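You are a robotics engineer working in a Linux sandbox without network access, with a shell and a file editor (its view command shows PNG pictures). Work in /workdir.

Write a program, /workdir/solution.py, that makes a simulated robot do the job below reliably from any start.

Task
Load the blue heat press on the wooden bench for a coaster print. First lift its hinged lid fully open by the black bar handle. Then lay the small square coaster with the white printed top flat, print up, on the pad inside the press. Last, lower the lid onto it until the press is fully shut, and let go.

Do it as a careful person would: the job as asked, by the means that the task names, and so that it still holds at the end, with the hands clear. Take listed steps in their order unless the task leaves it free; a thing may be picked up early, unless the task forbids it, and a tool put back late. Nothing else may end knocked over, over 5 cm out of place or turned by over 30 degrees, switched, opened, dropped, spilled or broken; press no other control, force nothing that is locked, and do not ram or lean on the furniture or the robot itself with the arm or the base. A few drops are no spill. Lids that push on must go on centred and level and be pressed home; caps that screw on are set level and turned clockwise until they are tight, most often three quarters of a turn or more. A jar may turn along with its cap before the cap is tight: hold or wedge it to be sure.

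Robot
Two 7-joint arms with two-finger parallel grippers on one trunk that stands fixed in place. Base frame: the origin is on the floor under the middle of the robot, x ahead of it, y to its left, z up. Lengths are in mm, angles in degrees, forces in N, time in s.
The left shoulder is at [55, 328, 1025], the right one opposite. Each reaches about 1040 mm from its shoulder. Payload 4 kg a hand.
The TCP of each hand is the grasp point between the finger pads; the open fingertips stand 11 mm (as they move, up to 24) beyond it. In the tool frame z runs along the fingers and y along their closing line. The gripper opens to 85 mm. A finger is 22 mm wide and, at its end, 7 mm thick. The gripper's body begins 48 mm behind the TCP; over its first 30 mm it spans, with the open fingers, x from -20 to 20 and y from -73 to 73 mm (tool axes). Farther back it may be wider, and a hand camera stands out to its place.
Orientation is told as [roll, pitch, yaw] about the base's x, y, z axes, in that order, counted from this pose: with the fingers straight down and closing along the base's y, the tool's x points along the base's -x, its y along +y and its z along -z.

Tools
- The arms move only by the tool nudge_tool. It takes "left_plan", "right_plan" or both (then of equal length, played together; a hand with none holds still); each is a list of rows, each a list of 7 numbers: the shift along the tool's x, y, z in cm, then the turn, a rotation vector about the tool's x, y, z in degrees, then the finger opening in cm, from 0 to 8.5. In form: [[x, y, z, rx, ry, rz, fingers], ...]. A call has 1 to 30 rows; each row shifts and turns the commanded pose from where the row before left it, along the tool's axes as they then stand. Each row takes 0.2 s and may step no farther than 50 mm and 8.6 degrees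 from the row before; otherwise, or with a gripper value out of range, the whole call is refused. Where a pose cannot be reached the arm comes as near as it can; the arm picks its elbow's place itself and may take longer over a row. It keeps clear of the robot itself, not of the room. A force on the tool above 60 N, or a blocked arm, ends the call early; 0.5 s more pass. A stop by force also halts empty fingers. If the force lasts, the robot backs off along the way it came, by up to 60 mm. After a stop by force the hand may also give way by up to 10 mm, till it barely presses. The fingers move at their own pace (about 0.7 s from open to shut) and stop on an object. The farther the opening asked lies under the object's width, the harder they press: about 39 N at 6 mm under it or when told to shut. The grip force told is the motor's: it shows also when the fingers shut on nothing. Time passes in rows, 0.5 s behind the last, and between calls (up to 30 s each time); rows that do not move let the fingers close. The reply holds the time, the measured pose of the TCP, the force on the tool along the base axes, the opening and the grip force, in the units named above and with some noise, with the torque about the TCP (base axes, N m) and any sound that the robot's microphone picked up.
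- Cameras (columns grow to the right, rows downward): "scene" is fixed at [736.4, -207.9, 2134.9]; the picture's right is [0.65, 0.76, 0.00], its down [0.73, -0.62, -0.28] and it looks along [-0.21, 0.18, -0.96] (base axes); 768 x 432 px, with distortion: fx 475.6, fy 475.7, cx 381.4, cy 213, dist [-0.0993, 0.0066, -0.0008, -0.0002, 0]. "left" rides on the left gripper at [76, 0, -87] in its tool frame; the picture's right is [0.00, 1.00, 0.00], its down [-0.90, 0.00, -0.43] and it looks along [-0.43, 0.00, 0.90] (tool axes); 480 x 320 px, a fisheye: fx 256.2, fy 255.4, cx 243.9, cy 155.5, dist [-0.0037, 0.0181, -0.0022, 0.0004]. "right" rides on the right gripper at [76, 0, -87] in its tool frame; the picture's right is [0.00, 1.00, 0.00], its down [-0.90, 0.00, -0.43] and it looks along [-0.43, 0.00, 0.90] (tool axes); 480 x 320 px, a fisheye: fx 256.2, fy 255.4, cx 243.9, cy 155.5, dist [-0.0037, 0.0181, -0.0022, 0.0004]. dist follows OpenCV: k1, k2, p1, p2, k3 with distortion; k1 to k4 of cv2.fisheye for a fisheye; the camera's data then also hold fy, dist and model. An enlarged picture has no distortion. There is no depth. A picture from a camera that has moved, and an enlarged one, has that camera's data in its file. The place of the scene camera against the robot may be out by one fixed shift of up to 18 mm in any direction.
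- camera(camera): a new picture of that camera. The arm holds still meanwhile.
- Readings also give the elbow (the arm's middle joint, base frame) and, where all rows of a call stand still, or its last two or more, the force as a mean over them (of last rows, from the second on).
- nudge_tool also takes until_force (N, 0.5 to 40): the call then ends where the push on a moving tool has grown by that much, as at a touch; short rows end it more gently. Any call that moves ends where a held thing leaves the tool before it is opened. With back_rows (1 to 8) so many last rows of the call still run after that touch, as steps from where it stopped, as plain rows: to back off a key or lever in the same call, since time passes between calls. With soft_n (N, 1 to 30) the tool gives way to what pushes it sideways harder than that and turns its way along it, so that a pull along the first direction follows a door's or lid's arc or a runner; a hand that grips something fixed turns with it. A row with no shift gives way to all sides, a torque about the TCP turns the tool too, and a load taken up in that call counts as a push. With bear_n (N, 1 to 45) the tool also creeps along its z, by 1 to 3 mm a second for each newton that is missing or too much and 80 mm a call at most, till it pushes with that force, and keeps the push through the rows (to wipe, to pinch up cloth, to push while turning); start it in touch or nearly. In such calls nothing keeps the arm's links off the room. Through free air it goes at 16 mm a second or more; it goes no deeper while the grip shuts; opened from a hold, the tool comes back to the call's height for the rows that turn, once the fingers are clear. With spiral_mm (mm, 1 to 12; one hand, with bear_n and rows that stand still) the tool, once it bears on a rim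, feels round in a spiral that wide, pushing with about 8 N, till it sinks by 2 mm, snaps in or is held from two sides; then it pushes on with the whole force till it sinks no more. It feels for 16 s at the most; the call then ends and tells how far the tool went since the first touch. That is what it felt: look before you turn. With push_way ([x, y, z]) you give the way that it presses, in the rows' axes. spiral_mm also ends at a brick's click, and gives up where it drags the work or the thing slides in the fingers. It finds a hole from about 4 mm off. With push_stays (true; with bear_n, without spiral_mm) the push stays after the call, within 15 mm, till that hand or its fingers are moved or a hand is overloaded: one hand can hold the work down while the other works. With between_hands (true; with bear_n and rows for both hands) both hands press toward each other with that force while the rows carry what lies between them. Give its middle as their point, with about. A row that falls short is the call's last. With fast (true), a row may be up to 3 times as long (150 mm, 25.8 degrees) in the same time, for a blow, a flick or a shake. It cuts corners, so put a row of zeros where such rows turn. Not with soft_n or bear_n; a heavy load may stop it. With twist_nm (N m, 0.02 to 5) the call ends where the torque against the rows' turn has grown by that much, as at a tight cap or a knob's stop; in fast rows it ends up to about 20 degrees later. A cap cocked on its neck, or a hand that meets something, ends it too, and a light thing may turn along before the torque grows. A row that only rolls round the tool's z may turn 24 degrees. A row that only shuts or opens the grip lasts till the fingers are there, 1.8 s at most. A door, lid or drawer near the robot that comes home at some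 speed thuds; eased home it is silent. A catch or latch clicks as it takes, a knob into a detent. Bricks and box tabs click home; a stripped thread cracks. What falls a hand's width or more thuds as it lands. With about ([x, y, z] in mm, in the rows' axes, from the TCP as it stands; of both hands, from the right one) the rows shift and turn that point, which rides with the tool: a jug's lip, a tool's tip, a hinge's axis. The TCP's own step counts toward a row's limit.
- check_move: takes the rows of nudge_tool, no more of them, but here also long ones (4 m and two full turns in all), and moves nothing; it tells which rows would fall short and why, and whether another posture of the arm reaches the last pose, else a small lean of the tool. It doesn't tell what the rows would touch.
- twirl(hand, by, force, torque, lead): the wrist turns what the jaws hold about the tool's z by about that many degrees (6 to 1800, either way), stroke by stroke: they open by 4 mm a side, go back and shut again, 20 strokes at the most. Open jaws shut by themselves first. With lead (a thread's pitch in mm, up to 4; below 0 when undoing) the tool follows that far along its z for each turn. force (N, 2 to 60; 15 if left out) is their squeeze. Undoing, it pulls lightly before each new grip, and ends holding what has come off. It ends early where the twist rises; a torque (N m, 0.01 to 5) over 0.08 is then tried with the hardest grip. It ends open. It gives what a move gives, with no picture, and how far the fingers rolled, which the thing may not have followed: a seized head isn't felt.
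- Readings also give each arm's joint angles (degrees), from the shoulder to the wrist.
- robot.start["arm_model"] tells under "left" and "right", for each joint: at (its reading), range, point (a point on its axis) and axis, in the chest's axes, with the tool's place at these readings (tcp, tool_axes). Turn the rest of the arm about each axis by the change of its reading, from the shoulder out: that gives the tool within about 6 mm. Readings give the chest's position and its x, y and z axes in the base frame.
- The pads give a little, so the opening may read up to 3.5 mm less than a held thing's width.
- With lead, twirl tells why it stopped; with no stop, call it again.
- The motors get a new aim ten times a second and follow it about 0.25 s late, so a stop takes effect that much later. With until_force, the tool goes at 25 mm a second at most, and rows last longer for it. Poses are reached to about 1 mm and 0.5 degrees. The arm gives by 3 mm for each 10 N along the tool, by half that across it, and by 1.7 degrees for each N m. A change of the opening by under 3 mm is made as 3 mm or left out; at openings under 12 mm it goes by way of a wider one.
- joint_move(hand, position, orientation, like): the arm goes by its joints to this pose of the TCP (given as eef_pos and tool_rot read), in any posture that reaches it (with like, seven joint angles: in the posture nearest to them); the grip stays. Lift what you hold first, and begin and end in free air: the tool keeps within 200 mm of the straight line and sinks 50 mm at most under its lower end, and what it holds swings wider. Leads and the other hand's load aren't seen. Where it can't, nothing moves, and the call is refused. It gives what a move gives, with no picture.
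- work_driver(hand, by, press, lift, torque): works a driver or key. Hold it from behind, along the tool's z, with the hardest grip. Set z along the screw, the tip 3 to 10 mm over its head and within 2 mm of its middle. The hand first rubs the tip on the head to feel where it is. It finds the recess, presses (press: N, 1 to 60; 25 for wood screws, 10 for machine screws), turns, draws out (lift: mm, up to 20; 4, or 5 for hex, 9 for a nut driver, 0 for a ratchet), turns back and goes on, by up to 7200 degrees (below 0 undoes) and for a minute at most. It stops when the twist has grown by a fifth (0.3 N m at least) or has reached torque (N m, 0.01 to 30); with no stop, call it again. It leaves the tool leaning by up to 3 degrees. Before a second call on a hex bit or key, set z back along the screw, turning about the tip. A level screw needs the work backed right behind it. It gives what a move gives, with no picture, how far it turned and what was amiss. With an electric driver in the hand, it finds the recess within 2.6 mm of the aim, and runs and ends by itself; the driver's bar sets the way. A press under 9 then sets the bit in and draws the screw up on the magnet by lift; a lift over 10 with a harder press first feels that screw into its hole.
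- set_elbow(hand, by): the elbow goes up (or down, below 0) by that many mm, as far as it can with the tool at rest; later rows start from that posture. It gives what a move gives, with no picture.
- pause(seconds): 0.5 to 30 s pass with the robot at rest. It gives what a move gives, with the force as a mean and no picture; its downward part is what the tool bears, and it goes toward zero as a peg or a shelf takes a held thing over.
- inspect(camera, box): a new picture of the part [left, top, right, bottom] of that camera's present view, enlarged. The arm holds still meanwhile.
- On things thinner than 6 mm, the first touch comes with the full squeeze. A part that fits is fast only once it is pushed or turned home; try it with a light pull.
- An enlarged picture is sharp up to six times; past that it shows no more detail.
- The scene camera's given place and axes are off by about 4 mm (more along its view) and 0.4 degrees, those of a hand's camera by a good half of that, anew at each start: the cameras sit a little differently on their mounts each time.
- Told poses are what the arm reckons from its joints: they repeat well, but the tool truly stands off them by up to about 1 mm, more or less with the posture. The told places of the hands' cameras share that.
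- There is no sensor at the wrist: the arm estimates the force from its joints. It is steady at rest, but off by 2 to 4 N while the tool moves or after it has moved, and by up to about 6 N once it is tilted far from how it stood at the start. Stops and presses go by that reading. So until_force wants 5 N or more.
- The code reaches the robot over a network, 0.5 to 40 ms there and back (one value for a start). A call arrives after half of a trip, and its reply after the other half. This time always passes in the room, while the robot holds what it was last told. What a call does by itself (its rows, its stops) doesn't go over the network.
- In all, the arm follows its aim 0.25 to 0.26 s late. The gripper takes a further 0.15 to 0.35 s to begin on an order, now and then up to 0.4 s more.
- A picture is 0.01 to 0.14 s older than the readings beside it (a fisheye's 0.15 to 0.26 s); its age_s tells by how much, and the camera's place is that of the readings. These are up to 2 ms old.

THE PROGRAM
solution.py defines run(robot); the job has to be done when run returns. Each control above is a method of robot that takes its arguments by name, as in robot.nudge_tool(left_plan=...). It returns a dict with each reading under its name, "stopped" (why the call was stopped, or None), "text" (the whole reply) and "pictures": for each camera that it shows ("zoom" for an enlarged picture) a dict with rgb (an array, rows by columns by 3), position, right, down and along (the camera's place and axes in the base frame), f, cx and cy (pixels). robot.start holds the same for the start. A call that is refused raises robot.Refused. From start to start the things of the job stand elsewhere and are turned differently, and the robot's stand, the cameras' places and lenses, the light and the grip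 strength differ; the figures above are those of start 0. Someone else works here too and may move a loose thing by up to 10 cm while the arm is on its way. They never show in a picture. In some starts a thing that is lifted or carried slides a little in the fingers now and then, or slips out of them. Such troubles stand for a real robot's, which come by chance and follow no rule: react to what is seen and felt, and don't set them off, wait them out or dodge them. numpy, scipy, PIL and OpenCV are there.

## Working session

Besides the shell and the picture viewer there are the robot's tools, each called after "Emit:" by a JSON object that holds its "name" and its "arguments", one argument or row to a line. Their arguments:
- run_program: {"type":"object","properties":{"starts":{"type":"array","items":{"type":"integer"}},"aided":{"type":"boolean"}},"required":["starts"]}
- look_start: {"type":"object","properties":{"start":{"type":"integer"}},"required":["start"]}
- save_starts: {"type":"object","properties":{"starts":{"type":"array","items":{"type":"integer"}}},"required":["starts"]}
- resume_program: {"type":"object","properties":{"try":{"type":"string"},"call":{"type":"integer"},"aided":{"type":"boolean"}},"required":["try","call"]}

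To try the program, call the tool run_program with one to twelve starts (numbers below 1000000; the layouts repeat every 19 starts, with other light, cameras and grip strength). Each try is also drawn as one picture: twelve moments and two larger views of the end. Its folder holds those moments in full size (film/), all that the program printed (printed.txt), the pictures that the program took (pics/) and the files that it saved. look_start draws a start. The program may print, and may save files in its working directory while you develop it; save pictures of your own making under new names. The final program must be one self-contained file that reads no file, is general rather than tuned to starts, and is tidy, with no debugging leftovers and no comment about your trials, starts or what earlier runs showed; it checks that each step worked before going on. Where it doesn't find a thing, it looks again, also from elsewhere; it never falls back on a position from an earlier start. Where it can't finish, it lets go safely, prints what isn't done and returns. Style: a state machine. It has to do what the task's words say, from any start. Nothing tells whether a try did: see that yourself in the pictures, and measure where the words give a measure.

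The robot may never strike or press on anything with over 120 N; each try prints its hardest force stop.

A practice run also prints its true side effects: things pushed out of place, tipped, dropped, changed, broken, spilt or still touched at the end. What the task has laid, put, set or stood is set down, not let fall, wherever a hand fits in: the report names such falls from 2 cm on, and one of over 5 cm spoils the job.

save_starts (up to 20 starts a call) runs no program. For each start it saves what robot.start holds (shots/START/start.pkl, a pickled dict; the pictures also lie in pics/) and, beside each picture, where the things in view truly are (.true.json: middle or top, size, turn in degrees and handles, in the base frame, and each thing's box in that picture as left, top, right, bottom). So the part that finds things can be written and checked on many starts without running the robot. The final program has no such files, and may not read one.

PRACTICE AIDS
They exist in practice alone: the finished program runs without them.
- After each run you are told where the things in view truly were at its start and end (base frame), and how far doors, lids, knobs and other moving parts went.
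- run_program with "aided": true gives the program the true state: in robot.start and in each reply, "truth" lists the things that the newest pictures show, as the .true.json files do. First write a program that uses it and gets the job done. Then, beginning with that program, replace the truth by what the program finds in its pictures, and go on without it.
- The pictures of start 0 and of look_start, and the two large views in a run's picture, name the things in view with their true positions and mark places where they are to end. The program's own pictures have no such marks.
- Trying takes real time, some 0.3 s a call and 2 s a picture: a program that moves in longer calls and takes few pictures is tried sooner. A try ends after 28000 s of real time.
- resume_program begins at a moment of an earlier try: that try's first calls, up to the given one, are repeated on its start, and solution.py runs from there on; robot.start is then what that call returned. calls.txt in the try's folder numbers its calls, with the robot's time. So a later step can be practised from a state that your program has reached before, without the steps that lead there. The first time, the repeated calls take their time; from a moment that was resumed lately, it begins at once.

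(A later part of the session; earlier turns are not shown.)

Emit:
{"name": "resume_program", "arguments": {
  "try": "runs/013_start0",
  "call": 79,
  "aided": true
}}

```text
start 0: the program ran to its end; ended at 201 s after 37 calls; force stops 0; side effects: none; picture: runs/014_start0/film.png
truly, at the start (base frame, mm): heat press lid middle [712.0, -200.0, 1024.0], turned to -0.0 degrees (shut 0.0, open 60.0); wood coaster middle [541.0, 315.0, 902.0], turned 160.0 degrees; steel tumbler middle [560.0, 450.0, 965.0], turned 0.0 degrees; heat press power switch middle [503.0, -80.0, 948.0], turned to -20.0 degrees (shut -20.0, open 20.0); heat press middle [750.0, -200.0, 975.0], turned -90.0 degrees
truly, at the end (base frame, mm): heat press lid middle [791.0, -200.0, 1216.0], turned to 59.1 degrees (shut 0.0, open 60.0); wood coaster middle [700.0, -201.0, 995.0], turned 129.0 degrees; steel tumbler middle [554.0, 471.0, 965.0], turned 5.0 degrees; heat press middle [750.0, -200.0, 975.0], turned -90.0 degrees
truly, parts that move: heat press lid turns from 0 (shut) to 60 (open) degrees: -0 at the start, -0 to 59.9 on the way, 59.1 at the end; heat press power switch turns from -20 (shut) to 20 (open) degrees: -20 at the start, -20 to -20 on the way, -20 at the end; tumbler press power switch turns from -20 (shut) to 20 (open) degrees: -20 at the start, -20 to -20 on the way, -20 at the end; resin cabinet top drawer slides from 0 (shut) to 380 (open) mm: 0 at the start, 0 to 0 on the way, 0 at the end
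[ 737.2 -238.5 1400.2]
(82, 0) [ 787.7 -238.7 1371.2] Ftool [ 1.2  2.3 -4. ] Mtool [ 0.05 -0.14  0.33] stopped in row 13 (r
  more [ 787.5 -238.6 1370.8] Ftool [-0.2  3.  -7.4] Mtool [ 0.36 -0.14  0.09] None
(78, 0) [ 785.  -238.4 1371.5] Ftool [ 0.9  0.1 -3.2] Mtool [-0.12 -0.2   0.01] stopped in row 11 (r
  more [ 786.  -238.5 1371.8] Ftool [ 0.2  0.3 -6.1] Mtool [ 0.11 -0.21 -0.01] None
(74, 0) [ 786.7 -239.4 1372.5] Ftool [ 1.6  0.7 -3.8] Mtool [-0.01 -0.4   0.12] stopped in row 12 (r
  more [ 787.9 -239.1 1372.8] Ftool [ 1.5  0.6 -6.5] Mtool [-0.01 -0.42 -0.12] None
(82, 4) [ 791.  -238.5 1373.6] Ftool [-0.3  1.6 -2.9] Mtool [-0.08  0.18  0.19] stopped in row 12 (r
  more [ 791.  -238.6 1373.8] Ftool [-1.5  0.9 -5.3] Mtool [0.19 0.11 0.15] None
(82, -4) [ 781.7 -238.2 1368.7] Ftool [ 3.2  3.4 -3.4] Mtool [ 0.03 -0.18  0.28] stopped in row 11 (r
  more [ 781.4 -238.4 1369. ] Ftool [ 0.5  2.8 -6.8] Mtool [ 0.19 -0.14  0.13] None
(85, 4) [ 788.7 -238.3 1371.8] Ftool [ 2.9  1.7 -4.1] Mtool [ 0.04 -0.4   0.25] stopped in row 12 (r
  more [ 788.2 -238.2 1372.2] Ftool [ 2.1  0.2 -7.7] Mtool [ 0.22 -0.47  0.13] None
```

```bash
cd /workdir; ls; ls dev; cat dev/build.sh; wc -l dev/p*.py; ls runs | tail -20
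```

```text
dev
pics
runs
shots
solution.py
start0
base.py
build.sh
cam.py
clear.py
e1.py
e10.py
e2.py
e3.py
e4.py
e5.py
e6.py
e7.py
e8.py
e9.py
kin.py
log.py
mont.py
p1.py
p2.py
p3.py
#!/bin/bash
# dev build (with logging) or "final"
cd /workdir
if [ "$1" = final ]; then cat dev/p1.py dev/p2.py dev/p3.py | grep -v '^ *LOG(' > solution.py
else cat dev/p1.py dev/p2.py dev/p3.py dev/log.py > solution.py; fi
python3 -c "import ast;ast.parse(open('/workdir/solution.py').read())" && wc -l solution.py
  307 dev/p1.py
   87 dev/p2.py
  480 dev/p3.py
  874 total
003_start4
004_start11
005_start4
006_start4
007_start4
008_start4
009_start4
010_start0
010_start10
010_start13
010_start14
010_start2
010_start6
011_start0
011_start2
012_start0
012_start4
013_start0
013_start4
014_start0
```

```bash
cd /workdir; cat dev/p1.py
```

```text
"""Loads a heat press: opens its lid, lays the coaster on its pad and shuts the lid.

The right hand works the lid and watches the pad. The left hand slides the coaster until it
overhangs the bench, pinches it by its faces, lays it on the pad and slides it to the middle.
Lengths are in mm, angles in degrees. A pose is (x, y, z, yaw) in the base frame.
"""
import cv2
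import numpy as np
from scipy.optimize import minimize
from scipy.spatial.transform import Rotation

AHEAD, LEFT, UP = np.eye(3)
TOOL_DOWN = np.diag([-1.0, 1.0, -1.0])
OPEN, SHUT = 85.0, 0.0

# The press in its own frame: on the bench under its middle, x toward its hinge.
HINGE = np.array([170.0, 0.0, 150.0])
BAR = np.array([-150.0, 0.0, 213.0])
BAR_RADIUS = 12.0
POST_X, POST_Y = -156.0, 85.0
LID_TOP, LID_RIM, LID_FRONT, LID_HALF = 140.0, 127.0, -179.0, 152.0
LABEL = (-39.0, 0.5, -138.5, -40.0)
PAD = (-195.0, 103.0, -157.0, 157.0)
PAD_TOP = 92.0
LID_OPEN = 60.0

# The coaster in its own frame: in the middle of its top.
THICKNESS = 5.0
PRINT_HALF = 46.0
TAPES = np.array([[-40.0, 31.0, 0.0], [40.0, -31.0, 0.0]])

# Tints: weights on the logarithms of red, green and blue, so a colour cast drops out of a contrast.
BLUE = np.array([-1.0, 0.0, 1.0])
YELLOW = np.array([0.0, 1.0, -1.0])
RED = np.array([1.0, -1.0, 0.0])
PALE = np.array([0.0, 0.0, 1.0])
WARM, BLACK = -BLUE, -PALE
WOOD = np.array([1.5, 0.0, -0.7])


# ---------------------------------------------------------------- geometry

def unit(v):
    return v / np.linalg.norm(v, axis=-1, keepdims=True)


def yawed(angle):
    c, s = np.cos(np.radians(angle)), np.sin(np.radians(angle))
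    return np.array([[c, -s, 0.0], [s, c, 0.0], [0.0, 0.0, 1.0]])


def pitched(angle):
    c, s = np.cos(np.radians(angle)), np.sin(np.radians(angle))
    return np.array([[c, 0.0, s], [0.0, 1.0, 0.0], [-s, 0.0, c]])


def to_base(pose, points):
    return np.asarray(points, float) @ yawed(pose[3]).T + pose[:3]


def moved(pose, by):
    """The pose shifted along its own axes."""
    return np.append(to_base(pose, by), pose[3])


def to_local(pose, points):
    return (np.asarray(points, float) - pose[:3]) @ yawed(pose[3])


def on_lid(points, angle):
    """Where points of the shut lid are, in the press's frame, with the lid raised by angle."""
    return (np.asarray(points, float) - HINGE) @ pitched(angle).T + HINGE


def grid(xs, ys):
    x, y = np.meshgrid(xs, ys, indexing="ij")
    return np.stack([x, y, np.zeros(x.shape)], -1)


# ---------------------------------------------------------------- pictures

class View:
    """A picture and its camera, read at points of the room."""

    def __init__(self, picture, opening=None):
        self.lens = picture
        self.eye = np.array(picture["position"], float)
        self.axes = np.array([picture["right"], picture["down"], picture["along"]], float)
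        self.log = np.log(cv2.GaussianBlur(np.asarray(picture["rgb"], np.float32), (0, 0), 0.7) + 8)
        if opening is not None:
            self.blank_fingers(opening)

    def blank_fingers(self, opening):
        """Blanks what a hand's own fingers and knuckles cover in its camera's picture."""
        rows, columns = np.indices(self.log.shape[:2])
        aside = np.abs(columns - self.lens["cx"]) / self.lens["f"]
        below = (rows - self.lens["cy"]) / self.lens["f"]
        inner, outer = (opening / 2 - 4) / 125, (opening / 2 + 16) / 115
        self.log[(aside > inner) & ((below > 0.26) | ((below > 0.08) & (aside < outer)))] = np.nan

    def pixels(self, points):
        x, y, z = np.moveaxis((points - self.eye) @ self.axes.T, -1, 0)
        k = self.lens.get("dist", np.zeros(5))
        if self.lens.get("model") == "fisheye":
            r = np.hypot(x, y) + 1e-9
            t = np.arctan2(r, z)
            scale = t * (1 + k[0] * t**2 + k[1] * t**4 + k[2] * t**6 + k[3] * t**8) / r
            u, v, seen = x * scale, y * scale, t < 1.25
        else:
            x, y = x / np.maximum(z, 1.0), y / np.maximum(z, 1.0)
            r2 = x * x + y * y
            scale = 1 + k[0] * r2 + k[1] * r2**2 + k[4] * r2**3
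            u = x * scale + 2 * k[2] * x * y + k[3] * (r2 + 2 * x * x)
            v = y * scale + k[2] * (r2 + 2 * y * y) + 2 * k[3] * x * y
            seen = r2 < 2
        u = self.lens["cx"] + self.lens["f"] * u
        v = self.lens["cy"] + self.lens.get("fy", self.lens["f"]) * v
        return np.where(seen[..., None], np.stack([u, v], -1), -99)

    def colours(self, points):
        """Logarithmic colours at a two-dimensional array of points; NaN where nothing is seen."""
        return cv2.remap(self.log, self.pixels(points).astype(np.float32), None, cv2.INTER_LINEAR,
                         borderMode=cv2.BORDER_CONSTANT, borderValue=(np.nan,) * 3)

    def ray(self, pixel):
        """The direction in which a pixel looks."""
        way = self.axes[2]
        for _ in range(30):
            miss = (pixel - self.pixels(self.eye + 100 * way)) / self.lens["f"]
            way = unit(way + 0.4 * miss @ self.axes[:2])
        return way

    def contrast(self, outline, reach):
        """How much stronger its tint is inside than outside, at each point of an outline."""
        points, outward, tints = outline
        step = np.reshape(reach, (-1, 1, 1)) * outward
        inside, outside = np.split(self.colours(np.concatenate([points - step, points + step])), 2)
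        return ((inside - outside) * tints).sum(-1)


# An outline is an array (3, n, 3) of points on a thing's borders, outward normals and tints.

def border(a, b, outward, tint, count=12):
    points = np.linspace(a, b, 2 * count + 1)[1::2]
    return np.stack(np.broadcast_arrays(points, outward, tint))


def rectangle(x0, x1, y0, y1, z, tint, count=12):
    return np.hstack([border((x0, y0, z), (x0, y1, z), -AHEAD, tint, count),
                      border((x1, y0, z), (x1, y1, z), AHEAD, tint, count),
                      border((x0, y0, z), (x1, y0, z), -LEFT, tint, count),
                      border((x0, y1, z), (x1, y1, z), LEFT, tint, count)])


def rod(a, b, eye, count):
    """The two sides of a black rod of the handle, as seen from eye."""
    across = unit(np.cross(b - a, a - eye))
    return np.hstack([border(a + BAR_RADIUS * way, b + BAR_RADIUS * way, way, BLACK, count)
                      for way in (across, -across)])


def placed(outline, pose):
    return np.stack([to_base(pose, outline[0]), outline[1] @ yawed(pose[3]).T, outline[2]])


LID_OUTLINE = np.hstack([
    rectangle(*LABEL, LID_TOP, YELLOW, 6),
    border((LID_FRONT, -130, LID_RIM), (LID_FRONT, 130, LID_RIM), -AHEAD, BLUE),
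    border((-160, -LID_HALF, LID_RIM), (80, -LID_HALF, LID_RIM), -LEFT, BLUE),
    border((-160, LID_HALF, LID_RIM), (80, LID_HALF, LID_RIM), LEFT, BLUE)])
PAD_OUTLINE = rectangle(*PAD, PAD_TOP, RED)
PRINT_OUTLINE = rectangle(-PRINT_HALF, PRINT_HALF, -PRINT_HALF, PRINT_HALF, 0, PALE)


def handle_outline(view, press, angle):
    eye = to_local(press, view.eye)
    parts = [rod(*on_lid([BAR - 70 * LEFT, BAR + 70 * LEFT], angle), eye, 12)]
    for y in (-POST_Y, POST_Y):
        post = [(POST_X, y, LID_TOP + 8), (POST_X, y, BAR[2] - 25)]
        parts.append(rod(*on_lid(post, angle), eye, 3))
    return placed(np.hstack(parts), press)


def press_outline(view, press):
    return np.hstack([placed(LID_OUTLINE, press), handle_outline(view, press, 0)])


def match(view, outline, reach):
    return np.tanh(np.nan_to_num(view.contrast(outline, reach)) / 0.6).mean()


def support(view, outline):
    """The share of an outline's part in view that the picture bears out; 0 if too little is in view."""
    contrast = view.contrast(outline, 2.5 * pixel_size(view, outline))
    seen = ~np.isnan(contrast)
    return (contrast[seen] > 0.2).mean() if seen.mean() > 0.33 else 0.0


def pixel_size(view, outline):
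    return np.linalg.norm(outline[0].mean(0) - view.eye) / view.lens["f"]


def fit(view, outline_at, guess, steps, close=False):
    """Refines guess until outline_at(guess) lies on the picture's borders. A step of 0 holds a value."""
    best = np.array(guess, float)
    moves = np.diag(np.array(steps, float))[np.flatnonzero(steps)]
    pixel = pixel_size(view, outline_at(best))
    stages = [(1.0, (3, 6, 10, 16)), (0.4, (pixel, 2 * pixel, 4 * pixel)), (0.15, (pixel, 1.8 * pixel))]
    for size, reach in stages[1:] if close else stages:
        simplex = size * np.vstack([np.zeros(len(moves)), np.eye(len(moves))])
        found = minimize(lambda x: -match(view, outline_at(best + x @ moves), reach), simplex[0],
                         method="Nelder-Mead", options={"initial_simplex": simplex, "xatol": 0.02, "fatol": 1e-3})
        best = best + found.x @ moves
    return best


def find_press(view):
    """The pose of the shut press, searched along the ray through its yellow label; or None."""
    yellow = (view.log @ YELLOW > 1.0) & (view.log @ RED < 0.4)
    _, _, stats, middles = cv2.connectedComponentsWithStats(yellow.astype(np.uint8))
    areas = stats[1:, cv2.CC_STAT_AREA]
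    label = np.array([np.mean(LABEL[:2]), np.mean(LABEL[2:]), LID_TOP])
    for blob in np.argsort(-areas)[:3]:
        ray = view.ray(middles[blob + 1])
        guesses = [np.append(view.eye + distance * ray - yawed(yaw) @ label, yaw)
                   for distance in np.geomspace(200, 2000, 70) for yaw in range(-36, 37, 6)]
        guess = max(guesses, key=lambda pose: match(view, press_outline(view, pose), (6, 12, 18)))
        press = refit_press(view, guess)
        if press is not None:
            return press
    return None


def refit_press(view, guess):
    press = fit(view, lambda pose: press_outline(view, pose), guess, (8, 8, 12, 2))
    return press if support(view, press_outline(view, press)) > 0.7 else None


def refit_pad(view, guess):
    """The pose of the open press by its red pad; or None."""
    press = fit(view, lambda pose: placed(PAD_OUTLINE, pose), guess, (6, 6, 0, 1))
    return press if support(view, placed(PAD_OUTLINE, press)) > 0.55 else None


def find_lid_angle(view, press):
    """How far the lid is raised, by its handle; or None."""
    def outline_at(angle):
        return handle_outline(view, press, angle[0])
    guess = max(np.arange(-1.0, LID_OPEN + 3), key=lambda angle: match(view, outline_at([angle]), (4, 8)))
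    angle = fit(view, outline_at, [guess], [1.0])
    return angle[0] if support(view, outline_at(angle)) > 0.65 else None


def find_bench_edge(view, near, spread):
    """The pose of the bench's front edge, x toward the bench, within spread of the pose near; or None."""
    def pose_at(values):
        return moved(near, values[0] * AHEAD) + (0, 0, 0, values[1])

    def outline_at(values, tint=WOOD):
        return placed(border(-250 * LEFT, 250 * LEFT, -AHEAD, tint, 60), pose_at(values))
    guesses = [(shift, turn) for shift in np.arange(-spread, spread + 1, 3.0) for turn in range(-4, 5)]
    guess = max(guesses, key=lambda values: match(view, outline_at(values, WARM), (4, 8, 12)))
    values = fit(view, outline_at, guess, (3, 1), close=True)
    return pose_at(values) if support(view, outline_at(values)) > 0.5 else None


def find_coaster(view, near, spread):
    """The pose of the coaster's printed top, level with the pose near and within spread of it; or None."""
    for guess in [*white_squares(view, near[:3], spread), near]:
        coaster = fit(view, lambda pose: placed(PRINT_OUTLINE, pose), guess, (4, 4, 0, 4))
        if support(view, placed(PRINT_OUTLINE, coaster)) > 0.6 and shows_print(view, coaster):
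            return coaster
    return None


def white_squares(view, middle, spread):
    """Rough poses of the patches that look most like the print, the best first."""
    cell, half = 3.0, 23
    span = np.arange(-int(spread / cell) - half, int(spread / cell) + half + 1) * cell
    points = grid(span, span) + middle
    pale = view.colours(points) @ PALE
    if np.isnan(pale).all():
        return
    pale = np.fmax(pale, np.nanpercentile(pale, 40)).astype(np.float32)
    patch = grid(*[np.arange(-half, half + 1) * cell] * 2)
    yaws = np.arange(0, 90, 7.5)
    squares = [(np.abs(patch @ yawed(yaw)).max(-1) < PRINT_HALF).astype(np.float32) for yaw in yaws]
    scores = np.array([cv2.matchTemplate(pale, square, cv2.TM_CCOEFF_NORMED) for square in squares])
    for _ in range(5):
        k, i, j = np.unravel_index(scores.argmax(), scores.shape)
        if scores[k, i, j] < 0.3:
            return
        scores[:, max(i - 12, 0):i + 13, max(j - 12, 0):j + 13] = 0
        yield np.append(points[i + half, j + half], yaws[k])


def shows_print(view, coaster):
    """Whether the square is evenly white, with an orange tape where the print has one in view."""
    sheet = view.colours(to_base(coaster, grid(*[np.linspace(-32, 32, 9)] * 2))).reshape(-1, 3)
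    sheet = sheet[~np.isnan(sheet).any(1)]
    if len(sheet) < 15:
        return False
    white = np.percentile(sheet, 70, axis=0)
    plain = (np.abs((sheet - white) @ WARM) < 0.2) & ((sheet - white) @ PALE > -0.6)
    tapes = view.colours(to_base(coaster, [TAPES, TAPES @ yawed(90)])) - white
    orange = (tapes @ WARM > 0.5) & (tapes[..., 0] > -0.6)
    return plain.mean() > 0.7 and (orange.any() or np.isnan(tapes).all((1, 2)).any())
```

```bash
cd /workdir; cat dev/p2.py dev/log.py
```

```text
# ---------------------------------------------------------------- arms

class Trouble(Exception):
    """A step that cannot be done."""


def hand(heading, pitch, roll):
    """Tool axes for fingers pitched down from a heading; at roll 0 the camera is on top, at 90 on the right."""
    return yawed(heading) @ pitched(pitch) @ np.column_stack([UP, -LEFT, AHEAD]) @ yawed(roll)


def turn_between(a, b):
    return Rotation.from_matrix(a.T @ b).as_rotvec(degrees=True)


class Arm:
    """One arm, moved to poses of the base frame. aim and aim_axes are its commanded pose."""

    def __init__(self, robot, side):
        self.robot, self.side = robot, side
        self.opening = OPEN
        self.read(robot.start)
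        self.aim, self.aim_axes = self.position, self.axes

    def read(self, reply):
        self.position = np.array(reply[self.side + "_eef_pos"], float)
        self.axes = Rotation.from_euler("xyz", reply[self.side + "_tool_rot"], degrees=True).as_matrix() @ TOOL_DOWN
        self.force = np.array(reply[self.side + "_force"], float)
        self.width = reply[self.side + "_gripper_width"]
        self.stopped, self.text = reply["stopped"], reply["text"]

    def look(self):
        return View(self.robot.camera(camera=self.side)["pictures"][self.side], self.width)

    def follow(self, poses, step=40.0, turn=7.0, **guards):
        """Moves through (position, axes) pairs; tells whether the hand got to the last one."""
        waypoints = []
        position, axes = self.aim, self.aim_axes
        for goal, goal_axes in poses:
            rotation = turn_between(axes, goal_axes)
            count = int(max(np.linalg.norm(goal - position) / step, np.linalg.norm(rotation) / turn)) + 1
            for share in np.arange(1, count + 1) / count:
                waypoints.append((position + share * (goal - position),
                                  axes @ Rotation.from_rotvec(share * rotation, degrees=True).as_matrix()))
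            position, axes = waypoints[-1]
        return all(self.send(waypoints[i:i + 30], guards) for i in range(0, len(waypoints), 30))

    def send(self, waypoints, guards):
        rows = []
        position, axes = self.aim, self.aim_axes
        for goal, goal_axes in waypoints:
            rows.append(np.r_[(goal - position) @ axes / 10, turn_between(axes, goal_axes), self.opening / 10].tolist())
            position, axes = goal, goal_axes
        self.read(self.robot.nudge_tool(**{self.side + "_plan": rows}, **guards))
        give = np.linalg.norm(self.force)
        arrived = (not self.stopped and np.linalg.norm(self.position - position) < 5 + 0.4 * give
                   and np.linalg.norm(turn_between(self.axes, axes)) < 3 + 0.1 * give)
        self.aim, self.aim_axes = (position, axes) if arrived else (self.position, self.axes)
        return arrived

    def go(self, position, axes=None, **how):
        return self.follow([(position, self.aim_axes if axes is None else axes)], **how)

    def shift(self, by, **how):
        return self.go(self.aim + by, **how)

    def rise_to(self, height):
        return self.aim[2] > height - 2 or self.shift((height - self.aim[2]) * UP)

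    def fingers(self, opening):
        if opening != self.opening:
            self.opening = opening
            self.shift(np.zeros(3))

    def swing(self, position, axes, posture):
        """Goes by the joints to a pose, in the posture nearest to the given one; tells whether it did."""
        angles = Rotation.from_matrix(axes @ TOOL_DOWN.T).as_euler("xyz", degrees=True)
        try:
            self.read(self.robot.joint_move(hand=self.side, position=position.tolist(),
                                            orientation=angles.tolist(), like=posture))
        except self.robot.Refused:
            return False
        arrived = not self.stopped and np.linalg.norm(self.position - position) < 5
        self.aim, self.aim_axes = (position, axes) if arrived else (self.position, self.axes)
        return arrived


def LOG(job, *a, room=None):
    import sys
    def f(x):
        if isinstance(x, np.ndarray): return '[' + ' '.join('%.1f' % v for v in x.ravel()) + ']'
        return getattr(x, '__name__', str(x))
    arm = job.__dict__.get('_arm')
    arm = Arm.LAST
    s = ' '.join(f(x) for x in a)
    if arm is not None:
        r = arm.RAW
        s += ' | t%.0f %s p%s F%s w%.1f q%s %s' % (r['t'], arm.side[0], [round(v) for v in arm.position], [round(v) for v in arm.force], arm.width, [round(v) for v in r[arm.side + '_joint angles']], (arm.stopped or '')[:70])
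    open('log.txt', 'a').write(s.replace(', ', ' ') + '\n')
    if room is not None:
        job._n = job.__dict__.get('_n', 0) + 1
        cv2.imwrite('room%d.png' % job._n, np.clip(room.distance[::-1, ::-1] * 2, 0, 255).astype(np.uint8))
    if callable(a[0]): TRACE.append(a[0].__name__)


TRACE = []
Arm.LAST = None
_read = Arm.read
def _read2(self, reply):
    _read(self, reply); self.RAW = reply; Arm.LAST = self
    extra = [l for l in reply['text'].split('\n') if 'heard' in l or 'reach' in l or 'stopped' in l or 'short' in l]
    if extra: open('log.txt', 'a').write('     ! t%.0f %s\n' % (reply['t'], ' / '.join(extra)[:220]))
Arm.read = _read2
_run = run
def run(robot):
    _run(robot); print(' '.join(TRACE))
```

```bash
cd /workdir; cat dev/p3.py
```

```text
# ---------------------------------------------------------------- sliding on the bench

# The shut hand as balls in the tool frame: middle and radius of knuckles, body and camera.
HAND_BALLS = (((0, 45, -50), 22), ((0, -45, -50), 22), ((0, 0, -110), 45), ((76, 0, -87), 28))
FINGERTIP = 24.0
COASTER_RADIUS = 71.0
TOUCH_INSET = 16.0


class Room:
    """How far each place of the bench is from anything that stands on it, in the frame of its edge."""

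    CELL = 5.0
    XS, YS = np.arange(-200, 600, CELL), np.arange(-700, 700, CELL)

    def __init__(self, views, edge, coaster):
        self.edge = edge
        local = grid(self.XS, self.YS)
        points = to_base(edge, local)
        free = (local[..., 0] < 10) | (np.abs(to_local(coaster, points)[..., :2]).max(-1) < PRINT_HALF + 10)
        usual = (np.abs(local[..., 0] - 150) < 130) & (np.linalg.norm(points - coaster[:3], axis=-1) < 250)
        for view in views:
            colours = view.colours(points)
            warm = usual & (colours @ WARM > 0.3)
            if warm.any():
                off = colours - np.median(colours[warm], axis=0)
                free |= (np.abs(off @ WARM) < 0.2) & (np.abs(off @ RED) < 0.12) & (np.abs(off[..., 0]) < 0.7)
        speck = cv2.getStructuringElement(cv2.MORPH_ELLIPSE, (7, 7))
        blocked = cv2.morphologyEx((~free).astype(np.uint8), cv2.MORPH_OPEN, speck)
        self.distance = self.CELL * cv2.distanceTransform(1 - blocked, cv2.DIST_L2, 5)

    def gap(self, places, axes):
        """The least gap round the coaster at places, and round a hand with these axes that presses on it."""
        tool = places + TOUCH_INSET * AHEAD
        to_edge = yawed(self.edge[3]).T @ axes
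        balls = [(places, COASTER_RADIUS)] + [(tool + to_edge @ middle, radius) for middle, radius in HAND_BALLS]
        gaps = []
        for middles, radius in balls:
            i = np.clip((middles[..., 0] - self.XS[0]) / self.CELL + 0.5, 0, len(self.XS) - 1).astype(int)
            j = np.clip((middles[..., 1] - self.YS[0]) / self.CELL + 0.5, 0, len(self.YS) - 1).astype(int)
            gaps.append(self.distance[i, j] - radius)
        return np.array(gaps)

    def crowding(self, places, axes):
        return ((np.maximum(40 - self.gap(places, axes), 0) / 12) ** 2).sum(0)

    def leg_cost(self, a, b, axes):
        places = a[..., None, :] + np.linspace(0.05, 0.95, 10)[:, None] * (b - a)[..., None, :]
        return np.linalg.norm(b - a, axis=-1) * (1 + self.crowding(places, axes).mean(-1))

    def route(self, start, goals, axes):
        """The cost and the first stop of the best way, of one or two legs, from start to one of the goals."""
        inland = grid(np.arange(30, max(start[0], 150) + 40, 20), start[1] + np.arange(-240, 241, 20))
        stops = np.vstack([goals, inland.reshape(-1, 3)])
        first = self.leg_cost(start * (1, 1, 0), stops, axes) + 15 * (np.arange(len(stops)) >= len(goals))
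        second = self.leg_cost(stops[:, None], goals[None], axes) + 60 * self.crowding(goals, axes)
        second[:len(goals)][~np.eye(len(goals), dtype=bool)] = np.inf
        costs = first + second.min(1) + 60 * self.crowding(start, axes)
        return costs.min(), stops[costs.argmin()]


# ---------------------------------------------------------------- the job

UPRIGHT_POSTURE = [0.0, 10.0, 0.0, 85.0, 0.0, 70.0, -15.0]
PINCH_POSTURE = [-70.0, 30.0, -10.0, 120.0, -60.0, 90.0, -85.0]

# The fingers cage the bar at a slant, beside its middle, so the knuckles stay off the rising lid.
BAR_GRIP = BAR - 40 * LEFT
BAR_PITCH, BAR_ROLL, BAR_WIDE, BAR_CAGED = 32.0, -40.0, 82.0, 63.0
BAR_STANDOFF = 90.0
# Places of the right hand in the press's frame.
OVER_LID, OVER_PAD, CLEAR_OF_LID = (-230, 0, 380), (-270, 20, 350), (-250, -40, 505)
PAD_MIDDLE = np.array([-48.0, 0.0, PAD_TOP + THICKNESS])

# The coaster is pinched with its middle INSET inside the bench's edge and LEAD ahead of the fingertips.
INSET, LEAD = 11.0, 25.0
PINCH_HEADING, PINCH_OPENING, PINCH_STANDOFF = -65.0, 30.0, 80.0
HOVER, CARRY, HIGH = 190.0, 215.0, 330.0


def need(condition, trouble):
    if not condition:
        raise Trouble(trouble)


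class Job:
    """The state machine. Each state does a step, checks it and returns the next state."""

    def __init__(self, robot):
        self.robot = robot
        self.left, self.right = Arm(robot, "left"), Arm(robot, "right")
        joints = np.array(robot.start["arm_model"]["left"]["point"], float)
        self.shoulder = joints[1] + robot.start["chest position"]
        self.hand_length = np.linalg.norm(joints[5] - robot.start["arm_model"]["left"]["tcp"])
        self.homes = {arm: arm.position + 150 * UP for arm in (self.left, self.right)}
        self.press = self.pad = self.edge = self.coaster = self.grasp = None
        self.lid = 0.0
        self.views = []
        self.undone = ["open the lid", "lay the coaster on the pad", "shut the lid"]

    def run(self):
        state, visits = self.get_ready, {}
        try:
            while state:
                visits[state] = visits.get(state, 0) + 1
                limit = 16 if state in (self.inspect, self.slide) else 6
                need(visits[state] <= limit, f"the step '{state.__name__}' keeps failing")
                LOG(self, state)
                state = state()
        except (Trouble, self.robot.Refused) as trouble:
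            self.let_go()
            print(f"Not done: {', '.join(self.undone)} ({trouble}).")
        else:
            print("Done: the coaster lies on the pad and the press is shut.")

    def finished(self, step):
        if step in self.undone:
            self.undone.remove(step)

    # ------------------------------------------------------------ the press and its lid

    def get_ready(self):
        self.press = find_press(View(self.robot.start["pictures"]["scene"]))
        for arm in (self.left, self.right):
            self.go_home(arm)
        return self.locate_press

    def go_home(self, arm):
        home = self.homes[arm]
        arm.rise_to(home[2])
        need(arm.swing(home, hand(0, 65, 0), UPRIGHT_POSTURE), f"the {arm.side} arm cannot turn upright")

    def locate_press(self):
        arm = self.right
        for aside in (0, 250, -250):
            if self.press is None:
                arm.go(self.homes[arm] + (60, aside, 80), hand(0, 55, 0))
                self.press = find_press(arm.look())
        need(self.press is not None, "the press is not in sight")
        arm.go(to_base(self.press, OVER_LID), hand(self.press[3], 55, 0))
        self.press = find_press(arm.look())
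        return self.locate_press if self.press is None else self.measure_hinge

    def measure_hinge(self):
        self.face_bar()
        self.press = refit_press(self.right.look(), self.press)
        return self.locate_press if self.press is None else self.open_lid

    def open_lid(self):
        self.turn_lid(LID_OPEN)
        if self.lid < LID_OPEN - 1.5:
            return self.open_lid
        self.finished("open the lid")
        self.pad = self.press
        self.right.go(to_base(self.press, CLEAR_OF_LID))
        return self.check_pad

    def shut_lid(self):
        if self.lid > LID_OPEN / 2:
            self.right.go(to_base(self.press, CLEAR_OF_LID), self.bar_axes())
        clicked = self.turn_lid(0.0)
        if self.lid > (1.5 if clicked else 0.6):
            return self.shut_lid
        self.finished("shut the lid")
        self.right.shift(100 * UP - 40 * AHEAD)
        return None

    def bar_axes(self):
        return hand(self.press[3], BAR_PITCH, BAR_ROLL)

    def bar_at(self, angle):
        return to_base(self.press, on_lid(BAR_GRIP, angle))

    def face_bar(self):
        self.right.opening = BAR_WIDE
        axes = self.bar_axes()
        self.right.go(self.bar_at(self.lid) - BAR_STANDOFF * axes[:, 2], axes)

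    def read_lid(self):
        """Measures the lid's angle from where the right hand is, else from higher up."""
        angle = find_lid_angle(self.right.look(), self.press)
        if angle is None:
            self.right.go(to_base(self.press, CLEAR_OF_LID), self.bar_axes())
            angle = find_lid_angle(self.right.look(), self.press)
        need(angle is not None, "the lid's handle is not in sight")
        self.lid = angle
        LOG(self, 'lid', round(angle, 2))

    def turn_lid(self, stop):
        """Leads the lid by its bar up to the stop at this angle and lets go; tells whether it clicked."""
        arm, axes = self.right, self.bar_axes()
        self.face_bar()
        self.read_lid()
        self.face_bar()
        clicked = False
        if arm.go(self.bar_at(self.lid), step=5, until_force=15):
            arm.fingers(BAR_CAGED)
            LOG(self, 'caged')
            way = 1 if stop > 0 else -1
            near = way * max(way * self.lid, way * stop - 4)
            if arm.follow([(self.bar_at(angle), axes) for angle in np.linspace(self.lid, near, 29)[1:]]):
                LOG(self, 'near')
                arm.follow([(self.bar_at(angle), axes) for angle in np.linspace(near, stop + 4.5 * way, 22)[1:]],
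                           until_force=12)
                clicked = "click" in arm.text
                LOG(self, 'stop', clicked)
            arm.fingers(BAR_WIDE)
        arm.shift(-BAR_STANDOFF * axes[:, 2], step=20)
        self.read_lid()
        return clicked

    # ------------------------------------------------------------ finding the coaster

    def watch_pad(self):
        """A picture of the pad from the right hand; it also renews the pad's pose."""
        self.right.opening = OPEN
        self.right.go(to_base(self.press, OVER_PAD), hand(self.press[3], 55, 0))
        view = self.right.look()
        pad = refit_pad(view, self.pad)
        if pad is not None:
            self.pad = pad
        LOG(self, 'pad', pad)
        return view

    def check_pad(self):
        coaster = find_coaster(self.watch_pad(), moved(self.pad, PAD_MIDDLE), 170)
        LOG(self, 'on pad', coaster)
        if coaster is None:
            return self.survey
        self.coaster = coaster
        if np.linalg.norm(to_local(self.pad, coaster[:3]) - PAD_MIDDLE) > 20:
            return self.centre
        self.finished("lay the coaster on the pad")
        return self.shut_lid

    def survey(self):
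        """Looks down on the bench beside the press for the coaster, the bench's edge and what stands there."""
        self.left.opening = OPEN
        self.left.rise_to(self.pad[2] + HIGH - 40)
        self.views = []
        for aside in (430, 700, 280):
            self.left.go(to_base(self.pad, (-255, aside, HIGH - 40)), hand(self.pad[3], 65, 0))
            view = self.left.look()
            self.views.append(view)
            self.edge = find_bench_edge(view, moved(self.pad, (-300, aside, 0)), 90)
            self.coaster = find_coaster(view, moved(self.pad, (-100, aside, THICKNESS)), 360)
            LOG(self, 'edge', self.edge, 'coaster', self.coaster)
            if self.edge is not None and self.coaster is not None:
                return self.inspect
        need(self.coaster is not None, "the coaster is not in sight")
        raise Trouble("the bench's edge is not in sight")

    def inspect(self):
        """Looks at the coaster from right above it."""
        arm = self.left
        arm.opening = SHUT
        arm.rise_to(self.edge[2] + HOVER)
        arm.go(self.coaster[:3] + HOVER * UP, self.upright(0))
        view = arm.look()
        coaster = find_coaster(view, self.coaster, 130)
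        LOG(self, 'coaster', coaster)
        if coaster is None:
            return self.survey
        self.coaster = coaster
        self.views.append(view)
        place = to_local(self.edge, coaster[:3])
        if place[0] < 40:
            edge = find_bench_edge(view, moved(self.edge, place[1] * LEFT), 12)
            self.edge = self.edge if edge is None else edge
            LOG(self, 'edge', edge)
        return self.pinch if self.overhangs(5) else self.slide

    # ------------------------------------------------------------ sliding the coaster

    def upright(self, yaw):
        """The left hand upright over the coaster, camera toward yaw, leaning out as far as the reach needs."""
        outward = (self.coaster[:3] - self.shoulder) * (1, 1, 0)
        lean = np.arcsin(np.clip((np.linalg.norm(outward) - 560) / self.hand_length, 0, 0.6))
        return Rotation.from_rotvec(lean * np.cross(unit(outward), UP)).as_matrix() @ hand(yaw, 90, 0)

    def pinch_pose(self, place):
        """The tool's pose for pinching a coaster at this place of the edge's frame, fingertips off the bench."""
        along = yawed(PINCH_HEADING) @ AHEAD
        tip_x = -17.0
        tip_y = place[1] - (LEAD - along[0] * (place[0] - tip_x)) / along[1]
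        position = to_base(self.edge, np.array([tip_x, tip_y, THICKNESS / 2]) - FINGERTIP * along)
        return position, hand(self.edge[3] + PINCH_HEADING, 0, 90)

    def wrist_room(self, place):
        """How far the wrist stays from the shoulder while the coaster is lifted from this place."""
        position, axes = self.pinch_pose(place)
        wrist = position - self.hand_length * axes[:, 2] - self.shoulder
        return np.hypot(wrist[0], wrist[1]) if wrist[1] > 100 else 0

    def pinch_places(self):
        places = grid([INSET], np.arange(-500, 500, 10))[0]
        places = np.array([place for place in places if 300 < self.wrist_room(place) < 470])
        need(len(places), "the bench's edge is out of reach")
        return places

    def overhangs(self, slack):
        place = to_local(self.edge, self.coaster[:3])
        return abs(place[0] - INSET) < slack and 292 < self.wrist_room(place) < 490

    def press_on(self, arm, spot, axes):
        """Sets the shut fingertips on a spot with a light push; gives the height at which they touched, or None."""
        lowest = FINGERTIP * axes[:, 2] - (11 * abs(axes[2, 0]) + 7 * abs(axes[2, 1])) * UP
        if not arm.go(spot - lowest + 14 * UP, axes, step=25):
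            return None
        arm.shift(-26 * UP, step=2, until_force=6)
        if not arm.stopped:
            return None
        height = arm.position[2] + lowest[2]
        arm.shift(-3 * UP)
        LOG(self, 'touch', round(height, 1))
        return height

    def finger_offset(self, arm):
        """Where the fingertips stand on the coaster, from its middle."""
        return (arm.position + FINGERTIP * arm.axes[:, 2] - self.coaster[:3]) * (1, 1, 0)

    def slide(self):
        """Draws the coaster under the fingertips round what is in the way, until it overhangs the edge."""
        arm, inward = self.left, yawed(self.edge[3]) @ AHEAD
        room, goals = Room(self.views, self.edge, self.coaster), self.pinch_places()
        start = to_local(self.edge, self.coaster[:3])
        yaw = min(range(-105, 106, 15), key=lambda yaw: room.route(start, goals, self.upright(yaw))[0] + abs(yaw) / 2)
        axes = self.upright(yaw)
        LOG(self, 'yaw', yaw, room.gap(start, axes), room=room)
        spot = self.coaster[:3] + TOUCH_INSET * inward
        arm.go(spot + HOVER * UP, axes)
        top = self.press_on(arm, spot, axes)
        for _ in range(0 if top is None else 6):
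            coaster = find_coaster(arm.look(), self.coaster, 40)
            LOG(self, 'coaster', coaster)
            if coaster is None:
                break
            self.coaster = coaster
            offset = self.finger_offset(arm)
            if np.linalg.norm(offset) > 34:
                break
            self.set_bench_height(top - THICKNESS)
            if self.overhangs(2) or offset @ inward < 0:
                break
            place = to_local(self.edge, coaster[:3])
            leg = (to_base(self.edge, room.route(place, goals, axes)[1]) - coaster[:3]) * (1, 1, 0)
            leg *= min(1, 150 / np.linalg.norm(leg))
            LOG(self, 'leg', leg, 'offset', offset)
            self.coaster[:3] += leg
            if not arm.shift(leg, step=10):
                break
        self.lift_fingers(arm)
        return self.inspect

    def set_bench_height(self, height):
        self.pad = np.r_[self.pad[:2], height, self.pad[3]]
        self.edge[2], self.coaster[2] = height, height + THICKNESS

    def lift_fingers(self, arm):
        arm.shift(12 * UP, step=4)

    def centre(self):
        """Draws the coaster from the pad's rim to its middle with the right hand's fingertips."""
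        arm, axes = self.right, hand(self.pad[3], 55, 0)
        middle = to_base(self.pad, PAD_MIDDLE)
        spot = self.coaster[:3] + TOUCH_INSET * unit(middle - self.coaster[:3])
        arm.opening = SHUT
        arm.go(spot - 110 * axes[:, 2], axes)
        top = self.press_on(arm, spot, axes)
        for _ in range(0 if top is None else 3):
            coaster = find_coaster(arm.look(), self.coaster, 40)
            LOG(self, 'coaster', coaster)
            if coaster is None:
                break
            self.coaster = coaster
            leg = (middle - coaster[:3]) * (1, 1, 0)
            if np.linalg.norm(leg) < 6 or np.linalg.norm(self.finger_offset(arm)) > 40:
                break
            self.coaster[:3] += leg
            if not arm.shift(leg, step=8):
                break
        self.lift_fingers(arm)
        arm.shift(-110 * axes[:, 2])
        return self.check_pad

    # ------------------------------------------------------------ carrying the coaster

    def holding(self):
        return self.grasp is not None and 1.5 < self.left.width < THICKNESS + 4

    def pinch(self):
        arm = self.left
        position, axes = self.pinch_pose(to_local(self.edge, self.coaster[:3]))
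        standoff = position - PINCH_STANDOFF * axes[:, 2]
        arm.opening = PINCH_OPENING
        arm.rise_to(self.edge[2] + HIGH)
        need(arm.swing(standoff + HIGH * UP, axes, PINCH_POSTURE), "the left hand cannot turn level")
        LOG(self, 'swung')
        arm.go(standoff + 140 * UP)
        seen = find_coaster(arm.look(), self.coaster, 40)
        LOG(self, 'seen', seen)
        if seen is None or np.linalg.norm(seen[:3] - self.coaster[:3]) > 12:
            return self.withdraw
        if not arm.go(standoff, step=20):
            return self.withdraw
        LOG(self, 'standoff')
        arm.go(position, step=5, until_force=8)
        LOG(self, 'in')
        self.grasp = arm.aim, axes
        arm.fingers(SHUT)
        if self.holding():
            return self.carry
        self.release()
        return self.withdraw

    def carry(self):
        """Lifts the coaster straight up and brings it over the pad's left rim."""
        arm = self.left
        offset = (self.coaster[:3] - arm.aim) @ arm.aim_axes * (1, 0, 1)
        axes = hand(self.pad[3] - 90, 0, 90)
        over = to_base(self.pad, (PAD_MIDDLE[0], PAD[3], PAD_TOP + 30)) - axes @ offset
        high = self.edge[2] + CARRY
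        legs = [(arm.aim + 20 * UP, arm.aim_axes, 7), (np.append(arm.aim[:2], high), arm.aim_axes, 25),
                (np.append(over[:2], high), axes, 25), (over, axes, 20)]
        for position, leg_axes, step in legs:
            arrived = arm.go(position, leg_axes, step=step)
            LOG(self, 'leg')
            if not self.holding():
                return self.withdraw
            need(arrived or arm.go(position, leg_axes, step=step), "the left hand cannot reach the pad")
        self.coaster = np.append(over + axes @ offset + THICKNESS / 2 * UP, self.coaster[3] - 90 - PINCH_HEADING)
        return self.lay

    def lay(self):
        """Sets the coaster on the pad, its middle inside the rim and the fingers outside."""
        arm = self.left
        coaster = find_coaster(self.watch_pad(), self.coaster, 60)
        LOG(self, 'in hand', coaster)
        arm.shift(np.zeros(3))
        if not self.holding():
            return self.withdraw
        need(coaster is not None, "the coaster is not seen in the hand")
        lead = (coaster[:3] - arm.position) @ arm.axes[:, 2] - FINGERTIP
        place = to_base(self.pad, (PAD_MIDDLE[0], PAD[3] - max(lead - 8, 12), PAD_TOP + THICKNESS))
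        arm.shift(place - coaster[:3] + 8 * UP, step=10)
        arm.shift(-8.5 * UP, step=2, until_force=6)
        LOG(self, 'down', round(lead, 1))
        self.release()
        return self.withdraw

    def release(self):
        self.grasp = None
        self.left.fingers(22.0)
        self.left.shift(-PINCH_STANDOFF * self.left.aim_axes[:, 2], step=15)

    def withdraw(self):
        """Takes the empty left hand up, away from the press and upright again."""
        arm = self.left
        self.grasp = None
        arm.rise_to(self.edge[2] + HIGH)
        arm.go(np.append(self.homes[arm][:2], arm.aim[2]))
        LOG(self, 'back')
        self.go_home(arm)
        return self.check_pad

    def let_go(self):
        """Puts a held coaster back where it was taken. Every other state ends with its hand free."""
        if self.holding():
            position, axes = self.grasp
            self.left.rise_to(self.edge[2] + CARRY)
            self.left.go(np.append(position[:2], self.left.aim[2]), axes, step=25)
            self.left.go(position, step=5, until_force=8)
            self.release()
            self.left.rise_to(self.edge[2] + CARRY)


def run(robot):
    Job(robot).run()
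```

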